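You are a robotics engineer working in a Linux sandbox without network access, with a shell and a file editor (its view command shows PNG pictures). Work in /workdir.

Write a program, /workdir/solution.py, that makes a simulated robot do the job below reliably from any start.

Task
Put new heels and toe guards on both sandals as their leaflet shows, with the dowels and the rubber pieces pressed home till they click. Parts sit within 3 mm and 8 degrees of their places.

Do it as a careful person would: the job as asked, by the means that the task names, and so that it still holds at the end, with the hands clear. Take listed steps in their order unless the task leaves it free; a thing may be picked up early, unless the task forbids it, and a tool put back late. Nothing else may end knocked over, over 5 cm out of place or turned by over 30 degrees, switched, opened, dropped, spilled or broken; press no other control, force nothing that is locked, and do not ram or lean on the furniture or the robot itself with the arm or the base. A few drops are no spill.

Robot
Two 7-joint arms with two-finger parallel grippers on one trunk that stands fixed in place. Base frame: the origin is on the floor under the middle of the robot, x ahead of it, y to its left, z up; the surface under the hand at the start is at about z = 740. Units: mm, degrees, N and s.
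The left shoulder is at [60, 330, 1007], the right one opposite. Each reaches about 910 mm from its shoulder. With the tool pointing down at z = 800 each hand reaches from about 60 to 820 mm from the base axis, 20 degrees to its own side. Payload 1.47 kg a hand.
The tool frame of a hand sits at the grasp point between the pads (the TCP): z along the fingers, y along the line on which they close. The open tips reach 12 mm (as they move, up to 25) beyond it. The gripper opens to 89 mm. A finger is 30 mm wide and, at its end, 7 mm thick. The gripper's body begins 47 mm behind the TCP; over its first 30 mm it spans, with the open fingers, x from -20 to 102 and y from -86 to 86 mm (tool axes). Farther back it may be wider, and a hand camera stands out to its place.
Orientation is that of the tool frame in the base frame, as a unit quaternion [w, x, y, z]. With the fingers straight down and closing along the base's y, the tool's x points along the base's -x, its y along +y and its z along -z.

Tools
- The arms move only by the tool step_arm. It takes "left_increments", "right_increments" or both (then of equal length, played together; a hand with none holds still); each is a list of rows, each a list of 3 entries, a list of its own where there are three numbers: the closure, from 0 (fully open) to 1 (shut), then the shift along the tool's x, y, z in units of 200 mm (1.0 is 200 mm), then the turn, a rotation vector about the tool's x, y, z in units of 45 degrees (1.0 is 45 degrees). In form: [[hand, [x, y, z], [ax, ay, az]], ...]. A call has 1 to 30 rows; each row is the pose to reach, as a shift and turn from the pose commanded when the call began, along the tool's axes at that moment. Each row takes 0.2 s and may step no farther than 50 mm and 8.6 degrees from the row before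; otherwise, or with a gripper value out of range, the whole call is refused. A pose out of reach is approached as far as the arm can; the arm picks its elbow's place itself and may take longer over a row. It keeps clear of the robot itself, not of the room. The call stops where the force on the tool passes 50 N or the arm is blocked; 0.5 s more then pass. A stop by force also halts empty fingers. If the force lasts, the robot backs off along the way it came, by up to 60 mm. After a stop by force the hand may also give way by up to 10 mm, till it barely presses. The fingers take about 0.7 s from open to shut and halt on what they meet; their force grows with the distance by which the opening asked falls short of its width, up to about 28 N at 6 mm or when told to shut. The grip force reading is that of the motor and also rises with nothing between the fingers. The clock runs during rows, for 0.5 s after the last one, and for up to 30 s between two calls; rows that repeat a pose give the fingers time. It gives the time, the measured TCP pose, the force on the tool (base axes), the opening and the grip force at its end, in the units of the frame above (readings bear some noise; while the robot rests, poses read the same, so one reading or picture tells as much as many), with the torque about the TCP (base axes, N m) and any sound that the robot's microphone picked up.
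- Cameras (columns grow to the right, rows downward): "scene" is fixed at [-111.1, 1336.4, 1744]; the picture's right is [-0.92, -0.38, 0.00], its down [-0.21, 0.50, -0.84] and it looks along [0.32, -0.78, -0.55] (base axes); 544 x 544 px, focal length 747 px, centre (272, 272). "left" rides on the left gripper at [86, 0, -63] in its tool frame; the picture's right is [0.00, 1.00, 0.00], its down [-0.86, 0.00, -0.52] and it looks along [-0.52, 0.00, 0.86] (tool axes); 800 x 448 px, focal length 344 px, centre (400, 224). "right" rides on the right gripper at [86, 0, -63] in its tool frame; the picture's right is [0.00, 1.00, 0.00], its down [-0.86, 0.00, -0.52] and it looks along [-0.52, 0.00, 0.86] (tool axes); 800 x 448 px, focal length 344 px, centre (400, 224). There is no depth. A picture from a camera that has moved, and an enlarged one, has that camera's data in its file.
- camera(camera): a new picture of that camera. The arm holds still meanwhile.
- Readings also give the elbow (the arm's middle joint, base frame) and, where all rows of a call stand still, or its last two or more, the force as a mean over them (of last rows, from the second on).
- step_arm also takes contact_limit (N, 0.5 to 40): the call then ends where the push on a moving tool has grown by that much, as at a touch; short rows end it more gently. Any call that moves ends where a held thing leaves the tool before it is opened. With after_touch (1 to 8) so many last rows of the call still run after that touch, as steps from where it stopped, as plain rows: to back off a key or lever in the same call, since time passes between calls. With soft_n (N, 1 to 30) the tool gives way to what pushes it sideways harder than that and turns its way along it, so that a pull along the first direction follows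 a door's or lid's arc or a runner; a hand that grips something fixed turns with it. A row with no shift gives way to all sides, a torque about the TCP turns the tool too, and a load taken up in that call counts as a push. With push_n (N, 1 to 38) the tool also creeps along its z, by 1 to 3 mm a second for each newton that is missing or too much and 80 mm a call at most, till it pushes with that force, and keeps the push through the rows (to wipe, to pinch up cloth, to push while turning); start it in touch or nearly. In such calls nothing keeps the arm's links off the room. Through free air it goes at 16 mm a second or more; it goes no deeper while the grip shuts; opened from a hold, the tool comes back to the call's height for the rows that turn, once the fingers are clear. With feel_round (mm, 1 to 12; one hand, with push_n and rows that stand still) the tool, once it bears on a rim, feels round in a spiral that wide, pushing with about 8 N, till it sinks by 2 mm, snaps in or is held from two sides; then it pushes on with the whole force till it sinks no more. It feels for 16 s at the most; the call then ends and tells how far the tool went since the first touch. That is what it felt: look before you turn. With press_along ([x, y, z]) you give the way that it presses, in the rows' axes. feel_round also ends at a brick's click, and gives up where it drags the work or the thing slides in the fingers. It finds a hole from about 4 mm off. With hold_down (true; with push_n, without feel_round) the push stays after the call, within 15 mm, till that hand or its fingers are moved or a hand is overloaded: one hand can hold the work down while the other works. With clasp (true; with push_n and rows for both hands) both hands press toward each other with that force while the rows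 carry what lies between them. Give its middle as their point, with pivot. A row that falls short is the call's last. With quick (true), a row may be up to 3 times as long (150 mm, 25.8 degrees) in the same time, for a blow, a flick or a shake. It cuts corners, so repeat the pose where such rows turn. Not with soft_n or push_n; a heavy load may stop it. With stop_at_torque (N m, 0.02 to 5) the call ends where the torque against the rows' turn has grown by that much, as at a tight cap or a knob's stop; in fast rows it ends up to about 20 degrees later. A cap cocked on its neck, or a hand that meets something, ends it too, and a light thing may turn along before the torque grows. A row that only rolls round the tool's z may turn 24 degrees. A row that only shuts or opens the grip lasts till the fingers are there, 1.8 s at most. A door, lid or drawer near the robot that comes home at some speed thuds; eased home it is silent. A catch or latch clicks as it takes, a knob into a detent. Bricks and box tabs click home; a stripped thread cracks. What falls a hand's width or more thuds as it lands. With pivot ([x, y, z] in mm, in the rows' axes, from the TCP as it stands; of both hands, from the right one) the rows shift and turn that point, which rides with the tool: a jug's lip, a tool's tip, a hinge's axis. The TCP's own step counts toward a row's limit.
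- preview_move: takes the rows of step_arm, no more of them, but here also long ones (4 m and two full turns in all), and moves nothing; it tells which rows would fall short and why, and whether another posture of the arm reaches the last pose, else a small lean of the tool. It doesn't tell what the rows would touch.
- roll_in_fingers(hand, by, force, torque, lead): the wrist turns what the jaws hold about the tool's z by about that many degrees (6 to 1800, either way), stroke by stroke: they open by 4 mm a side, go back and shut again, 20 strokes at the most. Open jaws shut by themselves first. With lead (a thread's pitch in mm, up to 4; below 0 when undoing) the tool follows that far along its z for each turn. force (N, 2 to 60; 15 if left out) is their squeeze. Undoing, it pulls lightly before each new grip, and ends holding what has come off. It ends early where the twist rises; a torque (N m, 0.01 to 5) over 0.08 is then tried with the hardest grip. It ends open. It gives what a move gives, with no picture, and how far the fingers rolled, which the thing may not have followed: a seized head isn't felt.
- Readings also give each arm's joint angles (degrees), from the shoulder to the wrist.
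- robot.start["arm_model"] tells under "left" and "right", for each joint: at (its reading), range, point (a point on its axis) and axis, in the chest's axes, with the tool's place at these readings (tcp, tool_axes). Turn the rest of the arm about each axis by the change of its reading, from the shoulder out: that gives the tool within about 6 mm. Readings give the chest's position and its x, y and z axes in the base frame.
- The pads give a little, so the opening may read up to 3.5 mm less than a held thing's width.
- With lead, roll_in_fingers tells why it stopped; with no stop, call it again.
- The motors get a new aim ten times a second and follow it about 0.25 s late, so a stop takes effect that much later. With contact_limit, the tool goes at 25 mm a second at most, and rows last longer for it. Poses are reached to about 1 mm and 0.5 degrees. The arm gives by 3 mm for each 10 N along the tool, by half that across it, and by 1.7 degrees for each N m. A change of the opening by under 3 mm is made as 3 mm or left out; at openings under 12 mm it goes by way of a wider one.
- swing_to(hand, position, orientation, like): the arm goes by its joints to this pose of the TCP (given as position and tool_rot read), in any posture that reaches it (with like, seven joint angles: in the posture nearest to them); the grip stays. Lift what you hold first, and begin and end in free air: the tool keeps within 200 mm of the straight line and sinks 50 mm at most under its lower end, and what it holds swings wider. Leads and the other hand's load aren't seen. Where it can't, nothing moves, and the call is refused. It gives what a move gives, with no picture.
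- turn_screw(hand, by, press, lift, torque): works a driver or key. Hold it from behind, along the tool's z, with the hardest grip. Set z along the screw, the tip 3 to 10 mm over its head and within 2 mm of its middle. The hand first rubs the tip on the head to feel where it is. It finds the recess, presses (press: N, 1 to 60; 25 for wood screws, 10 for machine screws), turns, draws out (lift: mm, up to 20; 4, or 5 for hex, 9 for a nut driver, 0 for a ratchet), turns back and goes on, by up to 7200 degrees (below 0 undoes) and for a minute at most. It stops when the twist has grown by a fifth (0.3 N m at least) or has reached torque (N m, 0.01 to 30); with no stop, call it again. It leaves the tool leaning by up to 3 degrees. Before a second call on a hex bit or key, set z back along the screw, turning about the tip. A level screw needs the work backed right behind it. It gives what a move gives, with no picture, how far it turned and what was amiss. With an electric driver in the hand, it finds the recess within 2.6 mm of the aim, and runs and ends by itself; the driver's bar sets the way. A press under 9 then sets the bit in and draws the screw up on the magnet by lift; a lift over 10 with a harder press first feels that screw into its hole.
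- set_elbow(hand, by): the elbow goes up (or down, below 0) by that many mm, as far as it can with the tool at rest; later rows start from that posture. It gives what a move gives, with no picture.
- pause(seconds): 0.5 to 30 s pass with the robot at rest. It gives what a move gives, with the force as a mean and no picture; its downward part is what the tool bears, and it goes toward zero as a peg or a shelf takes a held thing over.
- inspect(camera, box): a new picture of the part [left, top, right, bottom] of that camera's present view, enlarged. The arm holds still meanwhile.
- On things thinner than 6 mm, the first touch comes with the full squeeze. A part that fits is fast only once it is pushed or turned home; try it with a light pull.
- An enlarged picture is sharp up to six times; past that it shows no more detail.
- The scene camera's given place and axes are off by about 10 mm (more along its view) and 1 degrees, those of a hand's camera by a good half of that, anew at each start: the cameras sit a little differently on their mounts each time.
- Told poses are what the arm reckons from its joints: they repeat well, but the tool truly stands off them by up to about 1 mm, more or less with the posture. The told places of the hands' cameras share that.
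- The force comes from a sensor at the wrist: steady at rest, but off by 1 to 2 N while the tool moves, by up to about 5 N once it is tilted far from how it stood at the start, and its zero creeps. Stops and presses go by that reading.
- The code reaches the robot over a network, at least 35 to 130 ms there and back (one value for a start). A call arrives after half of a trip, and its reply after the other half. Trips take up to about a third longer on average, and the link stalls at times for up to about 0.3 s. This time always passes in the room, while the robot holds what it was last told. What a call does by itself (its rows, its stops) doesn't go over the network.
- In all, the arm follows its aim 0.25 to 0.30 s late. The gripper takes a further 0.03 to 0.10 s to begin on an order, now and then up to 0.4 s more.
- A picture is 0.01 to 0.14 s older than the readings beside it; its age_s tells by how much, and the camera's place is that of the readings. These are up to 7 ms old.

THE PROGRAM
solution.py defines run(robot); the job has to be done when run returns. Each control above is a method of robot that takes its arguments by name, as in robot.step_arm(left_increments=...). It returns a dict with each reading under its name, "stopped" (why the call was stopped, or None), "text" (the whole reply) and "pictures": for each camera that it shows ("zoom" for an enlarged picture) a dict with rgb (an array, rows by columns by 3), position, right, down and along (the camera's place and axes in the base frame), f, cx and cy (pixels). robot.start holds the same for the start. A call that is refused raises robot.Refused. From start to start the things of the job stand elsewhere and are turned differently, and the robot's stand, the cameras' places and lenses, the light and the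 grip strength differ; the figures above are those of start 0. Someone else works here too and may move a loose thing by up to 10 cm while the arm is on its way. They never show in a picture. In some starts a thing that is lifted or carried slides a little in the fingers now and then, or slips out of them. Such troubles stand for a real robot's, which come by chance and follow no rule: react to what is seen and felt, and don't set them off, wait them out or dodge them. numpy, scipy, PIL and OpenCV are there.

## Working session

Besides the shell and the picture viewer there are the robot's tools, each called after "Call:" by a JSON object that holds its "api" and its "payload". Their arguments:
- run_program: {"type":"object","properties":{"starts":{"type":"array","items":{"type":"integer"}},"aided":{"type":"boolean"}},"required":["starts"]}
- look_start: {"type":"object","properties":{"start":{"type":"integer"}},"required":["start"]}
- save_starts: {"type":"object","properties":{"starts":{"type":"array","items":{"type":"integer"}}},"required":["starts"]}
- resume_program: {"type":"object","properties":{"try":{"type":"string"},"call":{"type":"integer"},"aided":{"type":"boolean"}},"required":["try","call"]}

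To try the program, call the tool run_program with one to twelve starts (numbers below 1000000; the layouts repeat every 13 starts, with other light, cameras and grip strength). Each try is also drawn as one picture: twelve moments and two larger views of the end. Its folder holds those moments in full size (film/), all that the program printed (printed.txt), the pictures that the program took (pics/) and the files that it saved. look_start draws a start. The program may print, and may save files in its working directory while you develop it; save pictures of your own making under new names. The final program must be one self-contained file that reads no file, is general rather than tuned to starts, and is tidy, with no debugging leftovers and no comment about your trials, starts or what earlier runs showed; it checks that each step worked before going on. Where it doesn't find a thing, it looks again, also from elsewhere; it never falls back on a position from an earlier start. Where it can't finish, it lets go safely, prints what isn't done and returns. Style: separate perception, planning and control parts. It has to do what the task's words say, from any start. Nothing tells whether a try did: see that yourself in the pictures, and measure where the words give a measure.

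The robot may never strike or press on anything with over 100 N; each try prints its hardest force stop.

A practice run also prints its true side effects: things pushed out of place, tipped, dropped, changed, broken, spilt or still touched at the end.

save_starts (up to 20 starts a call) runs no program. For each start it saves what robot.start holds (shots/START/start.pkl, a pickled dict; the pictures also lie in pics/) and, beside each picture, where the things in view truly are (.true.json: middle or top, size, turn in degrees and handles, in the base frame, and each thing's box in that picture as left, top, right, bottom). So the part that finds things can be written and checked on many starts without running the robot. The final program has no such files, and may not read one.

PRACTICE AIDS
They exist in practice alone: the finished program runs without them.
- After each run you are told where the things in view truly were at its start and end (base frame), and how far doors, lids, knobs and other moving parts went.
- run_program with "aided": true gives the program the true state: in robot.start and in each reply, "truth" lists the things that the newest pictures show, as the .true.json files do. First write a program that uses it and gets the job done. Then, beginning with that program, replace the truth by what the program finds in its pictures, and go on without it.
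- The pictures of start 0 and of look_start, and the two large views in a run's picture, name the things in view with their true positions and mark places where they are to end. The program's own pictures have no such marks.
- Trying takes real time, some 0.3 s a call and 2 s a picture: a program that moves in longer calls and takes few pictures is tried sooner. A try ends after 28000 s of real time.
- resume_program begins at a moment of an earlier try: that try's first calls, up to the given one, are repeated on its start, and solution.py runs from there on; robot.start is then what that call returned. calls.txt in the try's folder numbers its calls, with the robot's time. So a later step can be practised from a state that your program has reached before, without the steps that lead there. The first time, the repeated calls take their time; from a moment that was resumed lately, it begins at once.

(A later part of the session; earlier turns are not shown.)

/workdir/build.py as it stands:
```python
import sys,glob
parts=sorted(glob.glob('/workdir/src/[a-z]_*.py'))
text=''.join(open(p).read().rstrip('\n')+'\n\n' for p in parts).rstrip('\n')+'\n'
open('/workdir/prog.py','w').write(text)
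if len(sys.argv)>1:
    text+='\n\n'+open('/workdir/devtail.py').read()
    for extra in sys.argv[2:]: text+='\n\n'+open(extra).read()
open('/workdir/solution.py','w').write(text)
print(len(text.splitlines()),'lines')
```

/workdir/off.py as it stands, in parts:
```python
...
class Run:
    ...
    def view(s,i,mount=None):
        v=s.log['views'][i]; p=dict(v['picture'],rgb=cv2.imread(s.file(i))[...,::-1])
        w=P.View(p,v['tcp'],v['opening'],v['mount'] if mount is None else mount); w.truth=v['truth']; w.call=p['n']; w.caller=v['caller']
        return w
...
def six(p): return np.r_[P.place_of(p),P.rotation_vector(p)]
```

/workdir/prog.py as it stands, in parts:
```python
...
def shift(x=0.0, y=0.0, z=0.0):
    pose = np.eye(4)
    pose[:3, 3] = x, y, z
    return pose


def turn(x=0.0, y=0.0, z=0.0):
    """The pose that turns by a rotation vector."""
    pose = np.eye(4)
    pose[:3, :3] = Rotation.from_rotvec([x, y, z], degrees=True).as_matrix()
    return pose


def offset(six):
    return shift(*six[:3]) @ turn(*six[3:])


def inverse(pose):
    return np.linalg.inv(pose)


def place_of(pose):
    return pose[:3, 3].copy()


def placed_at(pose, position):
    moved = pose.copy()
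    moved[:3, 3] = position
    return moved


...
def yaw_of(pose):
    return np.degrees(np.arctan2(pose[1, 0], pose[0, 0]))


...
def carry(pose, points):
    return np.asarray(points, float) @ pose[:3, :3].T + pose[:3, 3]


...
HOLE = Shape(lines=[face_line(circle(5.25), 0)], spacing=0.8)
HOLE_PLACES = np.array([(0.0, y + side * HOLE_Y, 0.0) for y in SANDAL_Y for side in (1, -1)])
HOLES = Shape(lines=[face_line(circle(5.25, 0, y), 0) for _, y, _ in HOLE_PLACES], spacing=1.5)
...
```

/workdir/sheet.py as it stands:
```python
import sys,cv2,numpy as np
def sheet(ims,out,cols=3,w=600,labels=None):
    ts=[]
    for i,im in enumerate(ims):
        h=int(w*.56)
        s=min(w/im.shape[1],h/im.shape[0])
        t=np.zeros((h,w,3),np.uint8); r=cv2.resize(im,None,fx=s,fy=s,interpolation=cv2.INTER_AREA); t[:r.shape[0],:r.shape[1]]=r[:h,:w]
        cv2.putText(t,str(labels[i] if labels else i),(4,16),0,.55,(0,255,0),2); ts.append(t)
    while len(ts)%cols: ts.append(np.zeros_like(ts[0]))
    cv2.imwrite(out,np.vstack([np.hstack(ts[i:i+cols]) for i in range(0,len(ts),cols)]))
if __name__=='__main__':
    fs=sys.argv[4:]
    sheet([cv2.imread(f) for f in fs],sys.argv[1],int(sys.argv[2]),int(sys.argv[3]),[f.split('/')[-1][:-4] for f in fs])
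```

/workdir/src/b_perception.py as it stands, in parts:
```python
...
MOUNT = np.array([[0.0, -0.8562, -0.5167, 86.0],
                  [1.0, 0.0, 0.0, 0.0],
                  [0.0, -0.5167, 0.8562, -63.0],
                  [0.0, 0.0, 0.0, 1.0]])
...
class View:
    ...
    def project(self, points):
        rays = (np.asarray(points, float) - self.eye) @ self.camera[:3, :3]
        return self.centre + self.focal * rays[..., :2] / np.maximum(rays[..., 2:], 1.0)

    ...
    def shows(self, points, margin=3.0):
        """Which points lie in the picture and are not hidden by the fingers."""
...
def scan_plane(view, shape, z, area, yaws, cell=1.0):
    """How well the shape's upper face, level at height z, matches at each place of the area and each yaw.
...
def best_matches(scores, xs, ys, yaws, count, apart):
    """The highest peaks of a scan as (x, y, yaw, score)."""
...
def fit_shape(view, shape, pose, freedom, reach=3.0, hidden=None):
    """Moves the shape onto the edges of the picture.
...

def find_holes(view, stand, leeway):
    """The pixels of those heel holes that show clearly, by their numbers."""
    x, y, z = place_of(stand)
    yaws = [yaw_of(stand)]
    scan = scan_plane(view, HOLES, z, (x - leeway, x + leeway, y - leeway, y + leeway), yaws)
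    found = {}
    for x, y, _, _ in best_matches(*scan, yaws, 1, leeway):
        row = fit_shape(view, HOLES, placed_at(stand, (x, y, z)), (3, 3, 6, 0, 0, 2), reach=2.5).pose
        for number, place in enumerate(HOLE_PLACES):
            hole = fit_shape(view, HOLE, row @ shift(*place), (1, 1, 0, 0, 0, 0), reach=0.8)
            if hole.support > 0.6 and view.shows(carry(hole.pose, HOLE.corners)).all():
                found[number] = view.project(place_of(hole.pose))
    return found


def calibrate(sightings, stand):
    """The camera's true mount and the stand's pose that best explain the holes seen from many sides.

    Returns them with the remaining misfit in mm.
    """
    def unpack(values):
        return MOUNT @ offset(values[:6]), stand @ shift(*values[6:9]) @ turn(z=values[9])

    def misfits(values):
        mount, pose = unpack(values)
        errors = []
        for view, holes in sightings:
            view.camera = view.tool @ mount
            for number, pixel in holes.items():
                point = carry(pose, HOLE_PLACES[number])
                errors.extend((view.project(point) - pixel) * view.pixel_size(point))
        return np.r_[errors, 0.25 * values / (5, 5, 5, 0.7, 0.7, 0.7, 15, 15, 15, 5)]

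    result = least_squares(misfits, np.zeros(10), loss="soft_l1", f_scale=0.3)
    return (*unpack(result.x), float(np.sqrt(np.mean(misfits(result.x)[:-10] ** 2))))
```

View /workdir/pics/s.png

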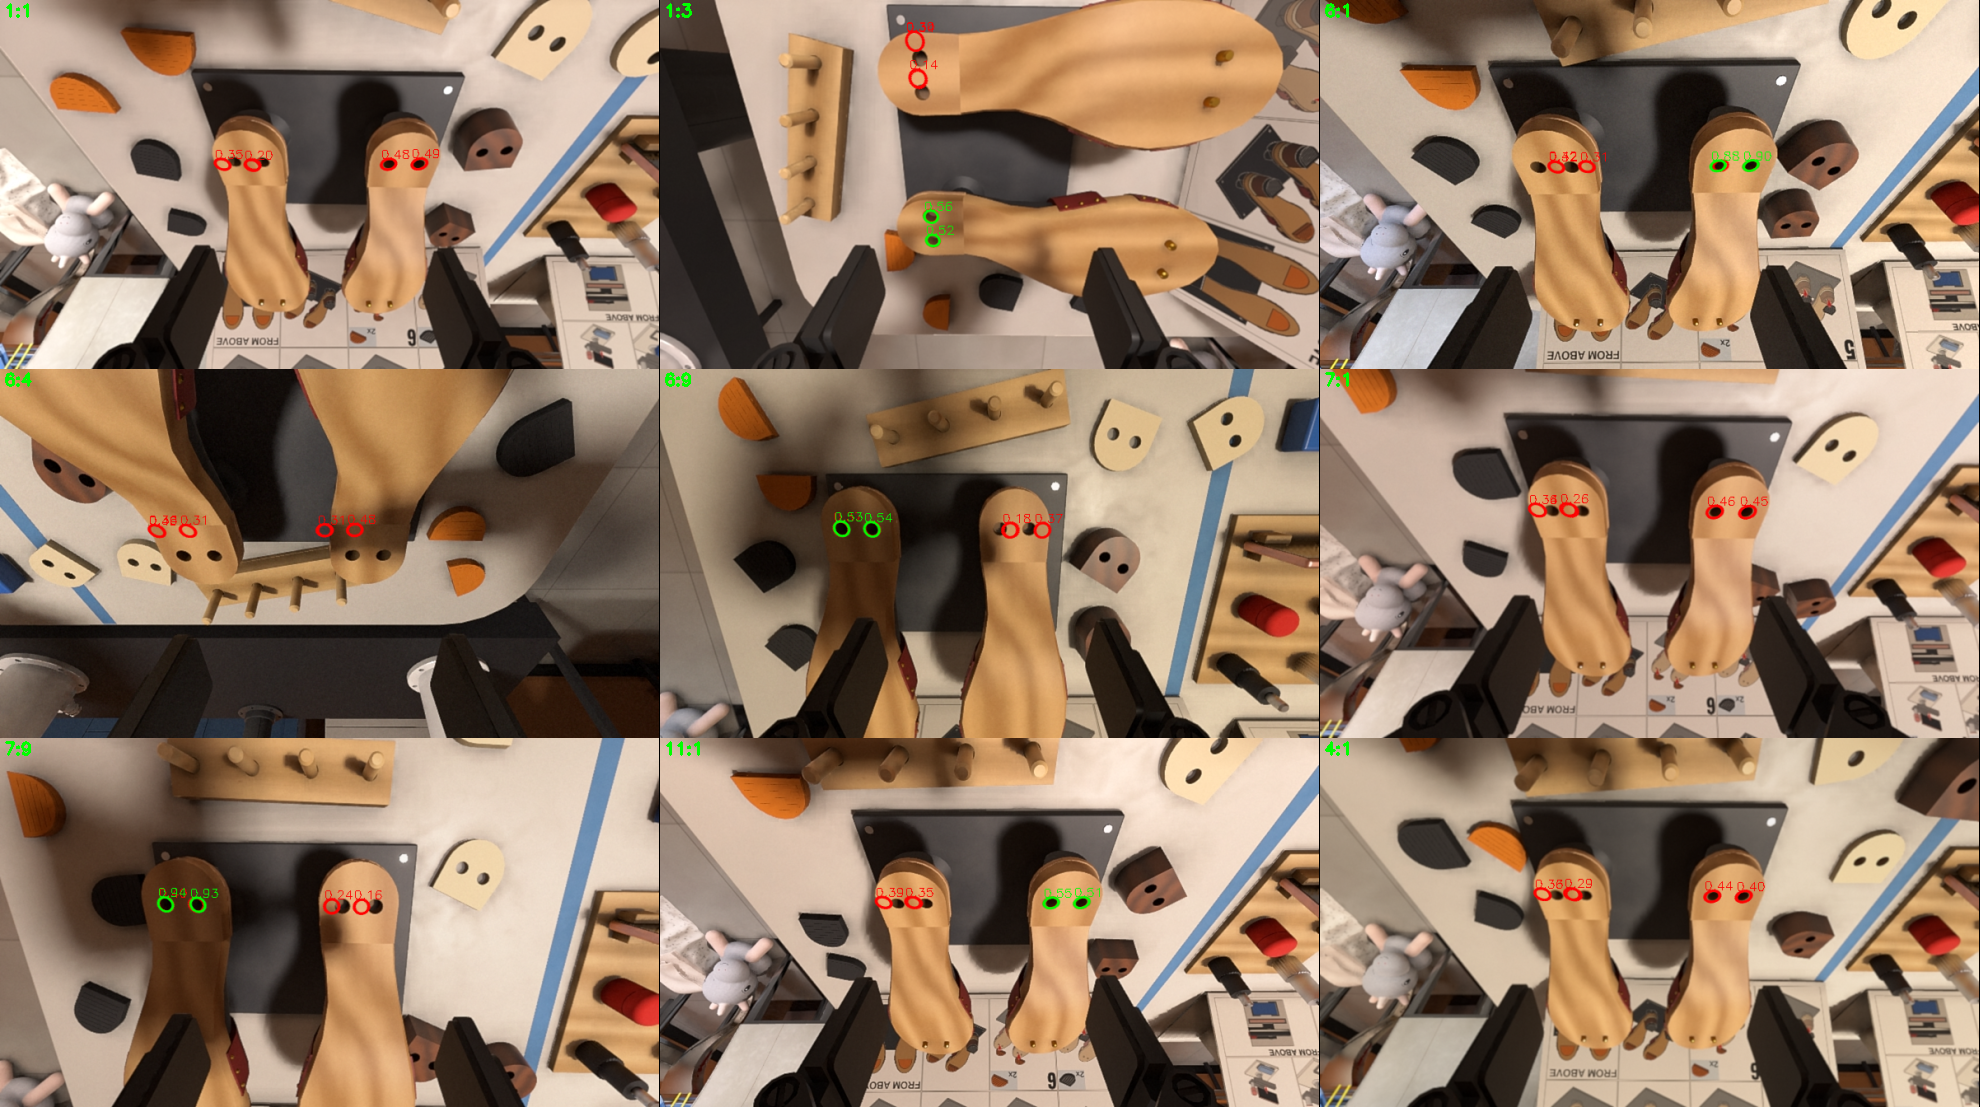

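```bash
cd /workdir && python3 - <<'EOF'
t=open('src/b_perception.py').read()
a=t.index('def find_holes'); b=t.index('def calibrate')
t=t[:a]+'''def find_holes(view, stand, leeway):
    """The pixels of those heel holes that show clearly, by their numbers."""
    yaws = [yaw_of(stand)]
    sight = place_of(stand) - view.eye
    matches = []
    for scale in np.arange(0.86, 1.15, 0.02):
        x, y, z = view.eye + scale * sight
        scan = scan_plane(view, HOLES, z, (x - leeway, x + leeway, y - leeway, y + leeway), yaws)
        matches += [(score, x, y, z) for x, y, _, score in best_matches(*scan, yaws, 1, leeway)]
    if not matches:
        return {}
    row = fit_shape(view, HOLES, placed_at(stand, max(matches)[1:]), (3, 3, 6, 2, 0, 2), reach=2.5).pose
    found = {}
    for number, place in enumerate(HOLE_PLACES):
        hole = fit_shape(view, HOLE, row @ shift(*place), (1, 1, 0, 0, 0, 0), reach=0.8)
        if hole.support > 0.65 and view.shows(carry(hole.pose, HOLE.corners)).all():
            found[number] = view.project(place_of(hole.pose))
    return found if len(found) >= 3 else {}


'''+t[b:]
open('src/b_perception.py','w').write(t)
EOF
python3 build.py dev; cat > t.py <<'EOF'
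from off import *
from scipy.optimize import least_squares
import time
ST={0:(380,-10),1:(480,-10),3:(380,-10),4:(380,40),6:(380,-110),7:(430,40),8:(380,-10),10:(530,-60),11:(380,40)}
data={}
for st in (1,3,4,6,7,8,10,11):
    r=Run(f'011_start{st}')
    ids=[i for i in range(r.n) if 'calibrate' in r.log['views'][i]['caller']]
    for h,ii in(('R',ids[:6]),('L',ids[6:])):
        stand=P.shift(ST[st][0]+3,ST[st][1]-3,818)
        t=time.time()
        S=[(v,P.find_holes(v,stand,35)) for v in [r.view(i) for i in ii]]
        m,s,e=P.calibrate(S,stand)
        print(st,h,S[0][0].focal,[len(x) for _,x in S],six(P.inverse(P.MOUNT)@m),six(s)-[*ST[st],815,0,0,0],round(e,3),round(time.time()-t,1))
        data[st,h]=[(v.tool,x) for v,x in S]
pickle.dump(data,open('cal.pkl','wb'))
EOF
python3 t.py
cat > t2.py <<'EOF'
from off import *
from scipy.optimize import least_squares
ST={0:(380,-10),1:(480,-10),3:(380,-10),4:(380,40),6:(380,-110),7:(430,40),8:(380,-10),10:(530,-60),11:(380,40)}
data=pickle.load(open('cal.pkl','rb'))
for use in ((1,0,0,0),(1,1,0,0),(1,1,1,1)):
  print(use)
  for (st,h),S in data.items():
    def res(x):
        m=P.MOUNT@P.offset(x[:6]); s=P.shift(*ST[st],815)@P.shift(*x[6:9])@P.turn(z=x[9]); E=[]
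        f,k,cx,cy=x[10:]*use
        for tool,holes in S:
            for n,px in holes.items():
                q=P.carry(P.inverse(tool@m),P.carry(s,P.HOLE_PLACES[n])); u=q[:2]/q[2]; u=u*(1+k*u@u)
                E+=list((np.array([399.5+cx,223.5+cy])+344.1*(1+f/100)*u-px)*q[2]/344)
        return np.r_[E,.1*x/(7,7,7,.7,.7,.7,15,15,15,5,5,.1,5,5)]
    x=least_squares(res,np.zeros(14)).x
    print(st,h,x,round(np.sqrt(np.mean(res(x)[:-14]**2)),3))
EOF
python3 t2.py
```

```text
706 lines
1 R 344.1 [4, 4, 4, 4, 4, 4] [  1.54  -1.76 -14.26  -0.07   0.11  -0.53] [-0.16  0.18  0.31  0.    0.   -0.19] 0.17 8.5
1 L 344.1 [4, 4, 4, 4, 4, 4] [-0.56  4.66  3.21  0.27 -0.12  0.17] [-0.13 -0.04  0.71  0.    0.   -0.12] 0.124 8.7
3 R 344.1 [4, 4, 4, 4, 4, 4] [-4.88  4.58 -0.39 -0.56 -0.12 -0.3 ] [-0.14 -0.19  0.46  0.    0.   -0.03] 0.075 8.3
3 L 344.1 [4, 4, 4, 4, 4, 4] [ 1.55  3.14  6.1   0.26 -0.23  0.26] [ 0.19 -0.39  0.07  0.    0.    0.03] 0.16 8.5
4 R 344.1 [3, 3, 4, 4, 4, 3] [  2.    -2.45 -10.3   -0.26  -0.15   0.03] [ 0.35  0.16 -0.13  0.    0.   -0.22] 0.112 8.4
4 L 344.1 [4, 4, 4, 4, 4, 4] [ 2.82 -2.29  4.77 -0.45 -0.13 -0.05] [ 0.3   0.13  0.9   0.    0.   -0.08] 0.155 8.6
6 R 344.1 [4, 4, 4, 4, 4, 4] [ 4.69 -5.44 -2.33  0.55 -0.46  0.4 ] [ 0.08 -0.09 -0.01  0.    0.   -0.  ] 0.175 8.9
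6 L 344.1 [4, 4, 4, 4, 4, 4] [  1.36  -3.18 -13.83  -0.03  -0.08  -0.18] [-0.12 -0.15 -0.09  0.    0.    0.16] 0.099 8.7
7 R 344.1 [4, 4, 4, 4, 4, 4] [ -0.71   6.83 -10.47   0.25   0.5   -0.35] [ 0.15 -0.72  0.08  0.    0.   -0.02] 0.128 8.3
7 L 344.1 [4, 4, 4, 4, 4, 4] [  2.5  -10.01   0.71  -0.31  -0.2   -0.45] [ 0.02 -0.03  0.88  0.    0.   -0.17] 0.114 7.5
8 R 344.1 [4, 4, 4, 4, 4, 4] [ 1.6   1.4   5.87  0.39  0.42 -0.43] [ 0.25  0.19  0.76  0.    0.   -0.26] 0.271 7.6
8 L 344.1 [4, 4, 4, 4, 4, 4] [-2.   -0.38  3.    0.71  0.26 -0.16] [-0.08 -0.34  0.34  0.    0.    0.11] 0.24 7.6
10 R 344.1 [4, 4, 4, 4, 4, 4] [-0.08 -2.2  -8.17 -0.24  0.52 -0.02] [ 0.08 -0.24 -1.46  0.    0.   -0.3 ] 0.309 7.3
10 L 344.1 [4, 4, 4, 4, 4, 4] [  5.12 -10.68 -10.54  -0.91  -0.37  -0.42] [-0.38  0.22 -0.34  0.    0.   -0.24] 0.463 7.3
11 R 344.1 [4, 4, 4, 4, 4, 4] [  0.8    2.64 -15.6    0.28   0.2    0.51] [ 0.45 -0.49  2.46  0.    0.   -0.06] 0.305 7.4
11 L 344.1 [4, 4, 4, 4, 4, 4] [ 2.7   4.16  0.55 -0.36 -0.31  0.48] [-0.12 -0.64  1.33  0.    0.   -0.57] 0.157 6.6
(1, 0, 0, 0)
1 R [  1.17  -2.75 -20.11  -0.34   0.2   -0.6   -0.15   0.17   0.46  -0.1    2.66   0.     0.     0.  ] 0.151
1 L [-0.52  4.74  2.91  0.29 -0.13  0.17 -0.13 -0.04  0.72 -0.12  0.16  0.    0.    0.  ] 0.124
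3 R [-4.97  4.26 -1.74 -0.65 -0.09 -0.31 -0.14 -0.2   0.5  -0.01  0.64  0.    0.    0.  ] 0.073
3 L [ 1.72  3.1   4.88  0.24 -0.27  0.28  0.19 -0.37  0.13 -0.    0.62  0.    0.    0.  ] 0.157
4 R [ 2.18 -2.15 -7.16 -0.16 -0.2   0.05  0.36  0.16 -0.21 -0.26 -1.46  0.    0.    0.  ] 0.107
4 L [ 2.88 -2.32  5.41 -0.46 -0.15 -0.05  0.31  0.13  0.9  -0.08 -0.33  0.    0.    0.  ] 0.154
6 R [ 4.78 -4.78  1.37  0.78 -0.5   0.42  0.1  -0.09 -0.12 -0.02 -1.86  0.    0.    0.  ] 0.166
6 L [  1.38  -3.2  -13.49  -0.03  -0.08  -0.19  -0.13  -0.15  -0.1    0.16  -0.16   0.     0.     0.  ] 0.099
7 R [ -0.82   7.03 -10.69   0.29   0.53  -0.37   0.14  -0.73   0.15   0.01   0.09   0.     0.     0.  ] 0.127
7 L [ 2.51 -9.95  1.67 -0.29 -0.2  -0.47  0.03 -0.04  0.83 -0.15 -0.5   0.    0.    0.  ] 0.113
8 R [ 1.14 -0.12 -2.11 -0.07  0.54 -0.5   0.24  0.18  0.99 -0.15  3.93  0.    0.    0.  ] 0.251
8 L [-1.62 -1.72 -4.76  0.29  0.16 -0.07 -0.08 -0.29  0.54 -0.02  3.82  0.    0.    0.  ] 0.219
10 R [ 0.2  -0.98 -2.48  0.13  0.45  0.09  0.12 -0.17 -1.68 -0.41 -2.67  0.    0.    0.  ] 0.297
10 L [  3.5   -6.68  11.96   0.3    0.12  -0.71  -0.37   0.06  -0.98   0.13 -10.64   0.     0.     0.  ] 0.35
11 R [  0.94   1.75 -21.25   0.02   0.18   0.48   0.4   -0.49   2.64  -0.03   2.55   0.     0.     0.  ] 0.293
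11 L [ 2.97  3.22 -4.13 -0.64 -0.38  0.54 -0.12 -0.62  1.47 -0.65  2.28  0.    0.    0.  ] 0.143
(1, 1, 0, 0)
1 R [  1.19  -2.78 -19.91  -0.35   0.2   -0.6   -0.14   0.17   0.46  -0.1    2.59  -0.     0.     0.  ] 0.151
1 L [-0.64  4.49  4.25  0.23 -0.09  0.16 -0.12 -0.05  0.71 -0.11 -0.34 -0.01  0.    0.  ] 0.119
3 R [-5.18  4.39 -3.13 -0.61 -0.03 -0.32 -0.15 -0.2   0.5  -0.    1.2   0.01  0.    0.  ] 0.067
3 L [ 1.86  3.25  3.75  0.28 -0.31  0.29  0.18 -0.36  0.13 -0.01  1.06  0.01  0.    0.  ] 0.155
4 R [ 2.19 -2.22 -6.73 -0.18 -0.2   0.05  0.36  0.17 -0.21 -0.27 -1.61 -0.    0.    0.  ] 0.107
4 L [ 2.99 -2.23  4.8  -0.44 -0.18 -0.05  0.3   0.14  0.9  -0.09 -0.1   0.    0.    0.  ] 0.153
6 R [ 4.87 -5.09  3.39  0.7  -0.53  0.42  0.13 -0.07 -0.11 -0.03 -2.46 -0.02  0.    0.  ] 0.145
6 L [  1.42  -3.16 -13.79  -0.02  -0.09  -0.18  -0.13  -0.15  -0.09   0.16  -0.06   0.     0.     0.  ] 0.098
7 R [-0.75  6.91 -9.46  0.27  0.51 -0.37  0.15 -0.73  0.16  0.01 -0.38 -0.01  0.    0.  ] 0.125
7 L [ 2.67 -9.83  1.02 -0.25 -0.25 -0.46  0.02 -0.03  0.85 -0.17 -0.31  0.01  0.    0.  ] 0.11
8 R [ 1.1  -0.06 -2.69 -0.06  0.55 -0.5   0.24  0.18  0.99 -0.14  4.15  0.    0.    0.  ] 0.251
8 L [-1.43 -1.47 -6.86  0.35  0.1  -0.05 -0.1  -0.27  0.56 -0.04  4.61  0.01  0.    0.  ] 0.213
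10 R [ 0.27 -1.18 -0.95  0.08  0.43  0.09  0.14 -0.15 -1.66 -0.4  -3.2  -0.01  0.    0.  ] 0.294
10 L [  2.46  -7.56  15.65   0.06   0.44  -0.76  -0.31   0.01  -1.02   0.22 -11.66  -0.04   0.     0.  ] 0.319
11 R [  1.13   1.3  -19.23  -0.09   0.13   0.49   0.42  -0.47   2.61  -0.05   1.87  -0.02   0.     0.  ] 0.289
11 L [ 3.06  3.3  -4.91 -0.61 -0.41  0.55 -0.12 -0.61  1.47 -0.65  2.58  0.    0.    0.  ] 0.141
(1, 1, 1, 1)
1 R [ 2.07 -3.17 -6.97  1.02  0.26 -0.61 -0.15  0.16  0.51 -0.12 -3.26  0.    1.76 -8.73] 0.138
1 L [-0.16  4.36  7.71  0.59 -0.06  0.17 -0.12 -0.06  0.71 -0.13 -2.   -0.01  1.05 -2.29] 0.115
3 R [-4.96  4.38  0.48 -0.22 -0.01 -0.32 -0.15 -0.21  0.51 -0.01 -0.49  0.01  0.5  -2.46] 0.066
3 L [ 1.56  3.1  10.1   0.98 -0.33  0.29  0.18 -0.36  0.15 -0.01 -2.08  0.01 -0.6  -4.38] 0.149
4 R [ 2.16 -2.38 -0.51  0.47 -0.21  0.05  0.36  0.16 -0.19 -0.26 -4.4  -0.   -0.05 -4.05] 0.103
4 L [ 2.64 -2.36 11.58  0.33 -0.2  -0.05  0.3   0.14  0.91 -0.08 -3.39  0.01 -0.69 -4.78] 0.147
6 R [ 4.88 -4.93  0.12  0.29 -0.56  0.41  0.13 -0.08 -0.1  -0.01 -0.78 -0.02 -0.2   2.6 ] 0.145
6 L [ 1.19 -3.34 -6.72  0.71 -0.11 -0.19 -0.13 -0.15 -0.09  0.17 -3.27  0.   -0.45 -4.55] 0.094
7 R [-0.94  6.75 -4.66  0.79  0.51 -0.37  0.15 -0.73  0.17  0.02 -2.56 -0.   -0.41 -3.27] 0.122
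7 L [ 2.55 -9.94  5.8   0.31 -0.26 -0.46  0.02 -0.03  0.85 -0.16 -2.77  0.01 -0.23 -3.52] 0.106
8 R [  1.5   -0.53  18.25   2.19   0.54  -0.53   0.23   0.16   1.07  -0.12  -6.19   0.01   0.35 -13.61] 0.223
8 L [ -1.58  -2.04  10.56   2.13   0.05  -0.05  -0.1   -0.27   0.58  -0.04  -3.95   0.01  -0.63 -11.12] 0.192
10 R [ -1.16  -2.06  18.65   2.4    0.44   0.05   0.12  -0.19  -1.57  -0.31 -12.69  -0.    -2.68 -13.69] 0.261
10 L [  5.61  -8.84  34.94   2.5    0.74  -0.72  -0.3    0.01  -1.     0.07 -20.6   -0.04   6.61 -13.59] 0.26
11 R [  1.92  -0.71  12.68   3.27   0.08   0.44   0.43  -0.51   2.74  -0.02 -12.68  -0.01   0.78 -20.99] 0.235
11 L [ 2.98  3.2   6.65  0.67 -0.43  0.56 -0.13 -0.61  1.49 -0.67 -2.94  0.01 -0.2  -7.87] 0.131
```

```bash
cd /workdir && cat > t2.py <<'EOF'
from off import *
from scipy.optimize import least_squares
ST={0:(380,-10),1:(480,-10),3:(380,-10),4:(380,40),6:(380,-110),7:(430,40),8:(380,-10),10:(530,-60),11:(380,40)}
data=pickle.load(open('cal.pkl','rb'))
print(Run('011_start10').log['views'][3]['picture'])
for use in ((1,1,0,0,0),(1,1,1,1,1)):
  print(use)
  for (st,h),S in data.items():
    def res(x):
        m=P.MOUNT@P.offset(x[:6]); e=x[10:]*use; s=P.shift(*ST[st],815)@P.shift(*x[6:9])@P.turn(*e[2:4],x[9]); E=[]
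        for tool,holes in S:
            t=P.placed_at(P.turn(e[0],e[1],e[4])@tool,tool[:3,3])
            for n,px in holes.items():
                q=P.carry(P.inverse(t@m),P.carry(s,P.HOLE_PLACES[n])); u=q[:2]/q[2]
                E+=list((np.array([399.5,223.5])+344.1*u-px)*q[2]/344)
        return np.r_[E,.15*x/(7,7,10,.7,.7,.7,15,15,15,5,.5,.5,.5,.5,.5)]
    x=least_squares(res,np.zeros(15)).x
    print(st,h,x,round(np.sqrt(np.mean(res(x)[:-15]**2)),3))
    if st==10 and not use[2]: print(res(x)[:-15].reshape(6,8))
EOF
python3 t2.py
```

```text
{'position': array([ 588.5,  -11.7, 1003.4]), 'right': array([ 1., -0.,  0.]), 'down': array([-0.  , -0.93,  0.36]), 'along': array([-0.  , -0.36, -0.93]), 'f': 344.1, 'cx': 400.0, 'cy': 224.0, 'age_s': 0.126, 'n': 7, 'name': 'right', 'k': 3}
(1, 1, 0, 0, 0)
1 R [  1.41  -1.87 -14.41  -0.1    0.15  -0.58   0.11   0.02   0.39  -0.14  -0.07  -0.12   0.     0.     0.  ] 0.162
1 L [-0.6   4.63  3.19  0.26 -0.11  0.18  0.05 -0.12  0.73 -0.13 -0.04 -0.09  0.    0.    0.  ] 0.123
3 R [-4.81  4.47 -0.44 -0.59 -0.13 -0.31 -0.01  0.02  0.49 -0.02  0.09 -0.06  0.    0.    0.  ] 0.068
3 L [ 1.82  3.63  6.19  0.4  -0.29  0.25 -0.28 -0.23  0.08  0.03  0.07  0.22  0.    0.    0.  ] 0.152
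4 R [  2.2   -2.8  -10.37  -0.35  -0.2   -0.01   0.8   -0.06  -0.09  -0.2   -0.09  -0.2    0.     0.     0.  ] 0.097
4 L [ 3.09 -1.88  4.93 -0.32 -0.2  -0.1  -0.59  0.08  0.83 -0.04 -0.01  0.41  0.    0.    0.  ] 0.131
6 R [ 4.75 -5.45 -2.27  0.55 -0.48  0.39  0.11 -0.31 -0.04  0.   -0.09 -0.01  0.    0.    0.  ] 0.17
6 L [  1.32  -3.24 -13.83  -0.04  -0.07  -0.19  -0.2   -0.34  -0.09   0.16  -0.08   0.03   0.     0.     0.  ] 0.093
7 R [ -0.69   6.68 -10.62   0.19   0.5   -0.39   0.72  -0.81   0.13   0.03  -0.02  -0.27   0.     0.     0.  ] 0.115
7 L [ 2.68 -9.72  0.81 -0.21 -0.25 -0.49 -0.53  0.03  0.82 -0.13  0.04  0.28  0.    0.    0.  ] 0.098
8 R [ 1.8   0.9   5.55  0.23  0.38 -0.48  0.99  0.58  0.93 -0.19  0.17 -0.35  0.    0.    0.  ] 0.258
8 L [-1.85 -0.36  2.88  0.72  0.23 -0.11  0.05 -0.38  0.41  0.04 -0.03 -0.06  0.    0.    0.  ] 0.236
10 R [-0.35 -1.29 -7.77  0.03  0.58  0.1  -1.15 -0.61 -1.56 -0.41 -0.2   0.62  0.    0.    0.  ] 0.275
[[-0.61 -0.12 -0.52 -0.12 -0.42 -0.09 -0.59 -0.11]
 [-0.01 -0.19  0.   -0.2   0.22 -0.17  0.15 -0.14]
 [ 0.06  0.17  0.13  0.14  0.48 -0.08  0.59 -0.22]
 [-0.42  0.14 -0.28  0.09 -0.04 -0.11 -0.06 -0.14]
 [-0.11 -0.21 -0.07 -0.19  0.24 -0.04  0.24 -0.02]
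 [ 0.15  0.19  0.18  0.28  0.3   0.54  0.36  0.58]]
10 L [  4.51 -10.71 -10.34  -0.89  -0.17  -0.62  -0.82  -0.02  -0.59  -0.01  -0.05   0.22   0.     0.     0.  ] 0.443
[[ 0.84 -0.15  0.79 -0.17  0.86 -0.15  0.95 -0.14]
 [-0.27 -0.13 -0.28 -0.16 -0.28 -0.26 -0.26 -0.26]
 [-0.31 -0.34 -0.34 -0.19 -0.36  0.26 -0.34  0.2 ]
 [ 0.48 -0.05  0.41 -0.01  0.59  0.01  0.67  0.  ]
 [-0.5  -0.04 -0.52 -0.12 -0.51 -0.26 -0.4  -0.3 ]
 [ 0.05  1.04 -0.05  0.99 -0.56  0.26 -0.66 -0.04]]
11 R [  1.42   2.07 -15.92   0.11   0.06   0.47   1.17  -0.46   2.65  -0.04   0.02  -0.37   0.     0.     0.  ] 0.292
11 L [ 2.76  4.33  0.53 -0.32 -0.33  0.51 -0.3  -0.75  1.39 -0.6  -0.05  0.08  0.    0.    0.  ] 0.153
(1, 1, 1, 1, 1)
1 R [  1.57  -2.13 -14.6   -0.18   0.09  -0.4    0.44   0.82   0.48  -0.13   0.32  -0.28   0.43  -0.     0.2 ] 0.136
1 L [-0.31  4.43  3.37  0.22 -0.2   0.33 -0.05 -0.09  0.66 -0.09 -0.03 -0.03 -0.    0.    0.21] 0.091
3 R [-4.66  4.52 -0.57 -0.59 -0.18 -0.2   0.09  0.14  0.53  0.    0.14 -0.11  0.05  0.    0.15] 0.037
3 L [ 1.72  3.82  6.18  0.45 -0.27  0.25 -0.35  0.13  0.08  0.01  0.25  0.25  0.21  0.   -0.03] 0.148
4 R [  2.17  -2.8  -10.21  -0.34  -0.19  -0.09   0.51  -0.68  -0.22  -0.23  -0.39  -0.06  -0.33   0.    -0.11] 0.081
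4 L [ 3.03 -2.07  4.8  -0.38 -0.18 -0.23 -0.35 -0.56  0.88 -0.05 -0.31  0.29 -0.34  0.   -0.14] 0.113
6 R [ 4.16 -5.53 -1.99  0.55 -0.31  0.07 -0.05 -0.41 -0.1  -0.02 -0.13  0.09 -0.03  0.   -0.37] 0.108
6 L [  1.22  -3.44 -13.97  -0.1   -0.03  -0.34   0.02  -0.92  -0.02   0.16  -0.36  -0.07  -0.32  -0.    -0.15] 0.062
7 R [ -0.62   6.51 -10.76   0.15   0.47  -0.26   0.9   -0.33   0.17   0.03   0.21  -0.36   0.26   0.     0.14] 0.098
7 L [ 2.66 -9.55  0.83 -0.17 -0.24 -0.45 -0.64  0.4   0.81 -0.15  0.24  0.34  0.23 -0.    0.03] 0.093
8 R [ 1.89  0.68  5.35  0.16  0.34 -0.31  1.31  1.35  1.01 -0.17  0.53 -0.5   0.42 -0.    0.19] 0.242
8 L [-2.17 -0.24  2.64  0.73  0.33 -0.31  0.23 -0.58  0.5  -0.   -0.12 -0.16 -0.09  0.   -0.26] 0.213
10 R [-0.82 -0.86 -7.32  0.17  0.73 -0.38 -1.62 -1.91 -1.71 -0.4  -0.86  0.87 -0.74  0.   -0.51] 0.181
10 L [  5.78 -11.13  -9.44  -0.97  -0.51   0.15  -1.36   0.7   -0.87   0.11   0.28   0.51   0.37   0.     0.96] 0.239
11 R [  1.04   1.55 -15.77  -0.01   0.16   0.34   1.23  -0.15   2.62  -0.08   0.19  -0.39   0.2   -0.    -0.18] 0.283
11 L [ 2.6   4.24  0.33 -0.35 -0.27  0.33 -0.07 -1.21  1.46 -0.63 -0.26 -0.04 -0.24  0.   -0.21] 0.129
```

```bash
cd /workdir && cat > t2.py <<'EOF'
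from off import *
for st in (10,11,8,3):
    r=Run(f'011_start{st}')
    print(st)
    for i in range(r.n):
        v=r.view(i); p=r.log['views'][i]['picture']
        print('  ',v.caller[-3:-1],p['position']-P.place_of(v.tool@P.MOUNT),p['age_s'])
print([ (c[1],list(c[3].keys())) for c in r.log['calls'][2:4]])
print(r.log['calls'][2][3]['text'],r.log['calls'][3][3]['text'])
EOF
python3 t2.py | cut -c1-900
```

```text
10
   ['run', 'run'] [-0.32 -0.66 -0.35] 0.132
   ['run', 'calibrate'] [-1.16  0.04  0.47] 0.122
   ['run', 'calibrate'] [-1.21  0.45  0.39] 0.141
   ['run', 'calibrate'] [-1.22 -0.06  0.22] 0.126
   ['run', 'calibrate'] [-1.    0.13  0.83] 0.111
   ['run', 'calibrate'] [-1.25  0.18  0.8 ] 0.143
   ['run', 'calibrate'] [-0.77 -0.11  0.36] 0.138
   ['run', 'run'] [-1.03 -0.06  0.61] 0.117
   ['run', 'calibrate'] [ 0.43 -0.43 -0.21] 0.131
   ['run', 'calibrate'] [-0.02 -0.57  0.04] 0.14
   ['run', 'calibrate'] [ 0.25 -0.85 -0.08] 0.118
   ['run', 'calibrate'] [ 0.35 -0.48  0.13] 0.123
   ['run', 'calibrate'] [ 0.13 -0.59  0.05] 0.135
   ['run', 'calibrate'] [ 0.73  0.34 -0.48] 0.13
   ['run', 'run'] [ 0.19 -0.58 -0.55] 0.136
   ['run', 'run'] [-0.05 -0.83  0.04] 0.114
11
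   ['run', 'run'] [-0.49 -0.04 -0.02] 0.035
   ['run', 'calibrate'] [-0.39  0.74 -0.76] 0.041
   ['run', 'calibrate'] [-0.06  1.3  -1.23] 0.05
   ['run', 'calibrate'] [ 0.05  0.82 -0.54] 0.038
   ['run', 'calibrate'] [-1.54  1.33 -1.39] 0.046
   ['run', 'calibrate'] [-1.89  1.31 -0.86] 0.055
   ['run', 'calibrate'] [-0.19  1.51 -0.42] 0.04
   ['run', 'run'] [-0.31  1.13 -1.17] 0.049
   ['run', 'calibrate'] [-0.67 -0.41  0.25] 0.028
   ['run', 'calibrate'] [-0.46 -0.66  0.17] 0.027
   ['run', 'calibrate'] [-0.23  0.36 -0.07] 0.045
   ['run', 'calibrate'] [-0.1  -0.59  0.03] 0.04
   ['run', 'calibrate'] [-0.64 -0.74 -0.14] 0.029
   ['run', 'calibrate'] [-0.26  0.28  0.18] 0.037
   ['run', 'run'] [-0.67 -0.92 -0.42] 0.053
   ['run', 'run'] [-0.45 -0.    0.04] 0.052
8
   ['run', 'run'] [ 0.19 -0.44  0.19] 0.049
   ['run', 'calibrate'] [-2.04 -0.11 -0.13] 0.039
   ['run', 'calibrate'] [-1.36 -0.51  0.83] 0.02
   ['run', 'calibrate'] [-1.19 -0.64 -0.19] 0.037
   ['run', 'calibrate'] [-1.1  -0.93  0.53] 0.026
   ['run', 'calibrate'] [-2.69  0.09  0.28] 0.021
   ['run', 'calibrate'] [-1.22 -0.82  0.34] 0.044
   ['run', 'run'] [-1.46 -0.5   0.46] 0.049
   ['run', 'calibrate'] [ 0.13 -0.21 -0.47] 0.034
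   ['run', 'calibrate'] [ 0.21 -0.41 -0.12] 0.031
   ['run', 'calibrate'] [ 0.53 -1.03 -0.06] 0.028
   ['run', 'calibrate'] [ 0.63 -0.64 -0.23] 0.044
   ['run', 'calibrate'] [-0.01 -1.42 -0.04] 0.029
   ['run', 'calibrate'] [ 0.28 -0.1  -0.44] 0.032
   ['run', 'run'] [ 0.36 -0.5   0.06] 0.033
   ['run', 'run'] [ 0.25 -0.5   0.34] 0.03
3
   ['run', 'run'] [ 0.26  0.37 -0.01] 0.023
   ['run', 'calibrate'] [ 0.3  -0.57  0.41] 0.03
   ['run', 'calibrate'] [ 0.72 -1.34  0.75] 0.029
   ['run', 'calibrate'] [ 0.58 -0.81  0.47] 0.048
   ['run', 'calibrate'] [ 0.91 -1.1   0.31] 0.018
   ['run', 'calibrate'] [ 0.47 -0.88  0.31] 0.027
   ['run', 'calibrate'] [ 0.64 -1.31  0.15] 0.033
   ['run', 'run'] [ 1.03 -1.19  0.72] 0.026
   ['run', 'calibrate'] [-0.34  0.63 -0.44] 0.042
   ['run', 'calibrate'] [ 0.39 -0.05 -0.04] 0.021
   ['run', 'calibrate'] [ 0.2  -0.02 -0.44] 0.027
   ['run', 'calibrate'] [ 0.83  0.42 -0.12] 0.023
   ['run', 'calibrate'] [ 0.06 -0.38 -0.24] 0.022
   ['run', 'calibrate'] [0.18 0.59 0.07] 0.042
   ['run', 'run'] [0.06 0.17 0.12] 0.038
   ['run', 'run'] [ 0.22  0.38 -0.18] 0.026
[('camera', ['stopped', 'text', 'taken', 'truth']), ('step_arm', ['stopped', 'text', 'clock', 'left_position', 'left_tool_rot', 'left_wrist_force', 'left_wrist_torque', 'left_grip_width', 'left_gripper_force', 'left_joint angles', 'left_elbow', 'right_position', 'right_tool_rot', 'right_wrist_force', 'right_wrist_torque', 'right_grip_width', 'right_gripper_force', 'right_joint angles', 'right_elbow', "right joints allow a turn about the tool's z of", 'chest position', 'chest axes', 'truth'])]
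taken clock: 6.7
left_position: [299.5, 379.8, 1079.9]
left_tool_rot: [0.0, 0.001, 1.0, 0.0]
left_wrist_force: [0.2, 0.3, -0.2]
left_wrist_torque: [-0.05, 0.04, -0.01]
left_grip_width: 88.8
left_gripper_force: 0.2
left_joint angles: [46.0, -59.1, -30.4, 133.7, -26.2, 100.5, -155.8]
left_elbow: [-79.0, 513.0, 1196.0]
right_position: [409.3, -51.0, 935.1]
right_tool_rot: [-0.131, -0.002, 0.991, 0.0]
right_wrist_force: [0.4, -0.1, 0.4]
right_wrist_torque: [0.0, 0.02, 0.02]
right_grip_width: 88.8
right_gripper_force: 0.1
right_joint angles: [82.3, 11.1, -51.1, 111.9, 16.8, 75.0, -155.8]
right_elbow: [112.1, -247.2, 1288.0]
right joints allow a turn about the tool's z of: [360.0, -20.0]
chest position: [-0.1, 0.1, 1007.2]
chest axes: [[1.0, 0.0, -0.0001], [0.0, 1.0, 0.0], [0.0001, 0.0, 1.0]]
```

```bash
cd /workdir && cat > t2.py <<'EOF'
from off import *
from scipy.optimize import least_squares
ST={0:(380,-10),1:(480,-10),3:(380,-10),4:(380,40),6:(380,-110),7:(430,40),8:(380,-10),10:(530,-60),11:(380,40)}
data=pickle.load(open('cal.pkl','rb'))
for (st,h),S in data.items():
    r=Run(f'011_start{st}')
    ids=[i for i in range(r.n) if 'calibrate' in r.log['views'][i]['caller']]
    ids=ids[:6] if h=='R' else ids[6:]
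    D=np.array([r.log['views'][i]['picture']['position']-P.place_of(t@P.MOUNT) for i,(t,_) in zip(ids,S)])
    out=[]
    for w in (0,.5,1):
        def res(x):
            m=P.MOUNT@P.offset(x[:6]); s=P.shift(*ST[st],815)@P.shift(*x[6:9])@P.turn(z=x[9]); E=[]
            for (tool,holes),d in zip(S,D):
                t=P.shift(*(w*d))@tool
                for n,px in holes.items():
                    q=P.carry(P.inverse(t@m),P.carry(s,P.HOLE_PLACES[n])); u=q[:2]/q[2]
                    E+=list((np.array([399.5,223.5])+344.1*u-px)*q[2]/344)
            return np.r_[E,.15*x/(7,7,10,.7,.7,.7,15,15,15,5)]
        x=least_squares(res,np.zeros(10)).x
        out+=[x[6:],round(np.sqrt(np.mean(res(x)[:-10]**2)),3)]
    print(st,h,*out)
r=Run('011_start11')
for c in r.log['calls'][:16]:
    if c[1]=='step_arm': print(c[0],c[3]['right_position'],c[3]['left_position'],c[3]['right_tool_rot'])
EOF
python3 t2.py; python3 -c "
import pickle;r=pickle.load(open('/workdir/runs/011_start11/log.pkl','rb'))
print([c[3] for c in r['calls'] if c[1]=='camera'][0]['text']); print(repr(r['views'][3]['picture']))"
```

```text
1 R [-0.16  0.19  0.36 -0.15] 0.167 [-0.42 -0.49  0.66 -0.01] 0.152 [-0.69 -1.16  0.96  0.13] 0.155
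1 L [-0.13 -0.04  0.71 -0.12] 0.124 [ 0.02  0.02  0.2  -0.15] 0.132 [ 0.17  0.09 -0.31 -0.18] 0.216
3 R [-0.14 -0.19  0.47 -0.03] 0.075 [ 0.18 -0.7   0.34  0.  ] 0.069 [ 0.51 -1.2   0.2   0.03] 0.142
3 L [ 0.19 -0.38  0.11  0.01] 0.158 [ 0.31 -0.29 -0.6   0.02] 0.087 [ 0.43 -0.2  -1.31  0.02] 0.143
4 R [ 0.35  0.16 -0.14 -0.23] 0.112 [ 0.47  0.69 -0.02 -0.14] 0.09 [ 0.58  1.21  0.09 -0.05] 0.106
4 L [ 0.31  0.14  0.91 -0.09] 0.154 [ 0.09  0.04  0.54 -0.04] 0.105 [-0.12 -0.05  0.17  0.01] 0.088
6 R [ 0.09 -0.11 -0.03  0.  ] 0.174 [-0.79 -0.05  0.13 -0.18] 0.142 [-1.67  0.01  0.29 -0.36] 0.144
6 L [-0.13 -0.15 -0.09  0.16] 0.098 [-0.06 -0.47 -0.11  0.02] 0.068 [-0.   -0.8  -0.14 -0.12] 0.095
7 R [ 0.14 -0.73  0.14  0.01] 0.127 [-0.39 -0.75 -0.28 -0.08] 0.135 [-0.91 -0.76 -0.71 -0.17] 0.215
7 L [ 0.03 -0.03  0.86 -0.16] 0.114 [ 0.1  -0.29 -0.04 -0.05] 0.039 [ 0.17 -0.55 -0.94  0.05] 0.13
8 R [ 0.23  0.2   0.9  -0.21] 0.268 [-0.55  0.02 -0.23 -0.31] 0.14 [-1.33 -0.17 -1.35 -0.41] 0.129
8 L [-0.09 -0.32  0.41  0.04] 0.236 [ 0.05 -0.63 -0.06  0.05] 0.13 [ 0.19 -0.94 -0.52  0.05] 0.111
10 R [ 0.11 -0.19 -1.57 -0.36] 0.306 [-0.43 -0.07 -1.56 -0.5 ] 0.336 [-0.96  0.05 -1.54 -0.65] 0.38
10 L [-0.35  0.13 -0.54 -0.05] 0.446 [-0.21 -0.11 -0.56  0.02] 0.518 [-0.07 -0.34 -0.57  0.09] 0.61
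11 R [ 0.39 -0.48  2.52 -0.09] 0.3 [ 0.08  0.09  1.58 -0.09] 0.172 [-0.23  0.66  0.63 -0.1 ] 0.103
11 L [-0.12 -0.63  1.39 -0.61] 0.155 [-0.25 -0.91  0.49 -0.21] 0.092 [-0.37 -1.19 -0.41  0.2 ] 0.106
1 [493.3, -101.0, 1049.5] [299.6, 380.5, 1079.7] [0.0, 0.001, 1.0, 0.0]
2 [342.4, 38.3, 929.8] [300.0, 380.2, 1079.7] [0.129, 0.0, 0.992, -0.001]
4 [405.0, -2.2, 930.9] [300.0, 380.0, 1079.8] [-0.131, -0.003, 0.991, 0.0]
6 [423.3, 16.8, 932.1] [299.8, 380.0, 1080.0] [-0.062, 0.706, 0.703, 0.062]
8 [395.3, 7.9, 933.1] [299.9, 380.1, 1080.0] [0.002, 0.996, 0.0, -0.089]
10 [323.4, 77.7, 923.0] [299.8, 380.1, 1079.9] [0.002, 0.976, -0.001, 0.216]
12 [423.5, 58.7, 932.8] [299.8, 380.0, 1080.0] [0.062, 0.705, -0.704, 0.062]
14 [423.7, -101.5, 941.8] [299.9, 380.0, 1080.0] [-0.188, -0.681, 0.682, -0.19]
16 [299.5, -380.1, 1079.9] [299.9, 380.0, 1080.0] [-0.002, 1.0, -0.001, 0.0]
taken
{'position': array([ 423.4,   91.3, 1008.6]), 'right': array([ 1.e+00, -5.e-04, -1.e-04]), 'down': array([-4.000e-04, -9.332e-01,  3.593e-01]), 'along': array([-3.000e-04, -3.593e-01, -9.332e-01]), 'f': 344.1, 'cx': 400.0, 'cy': 224.0, 'age_s': 0.038, 'n': 7, 'name': 'right', 'k': 3}
```

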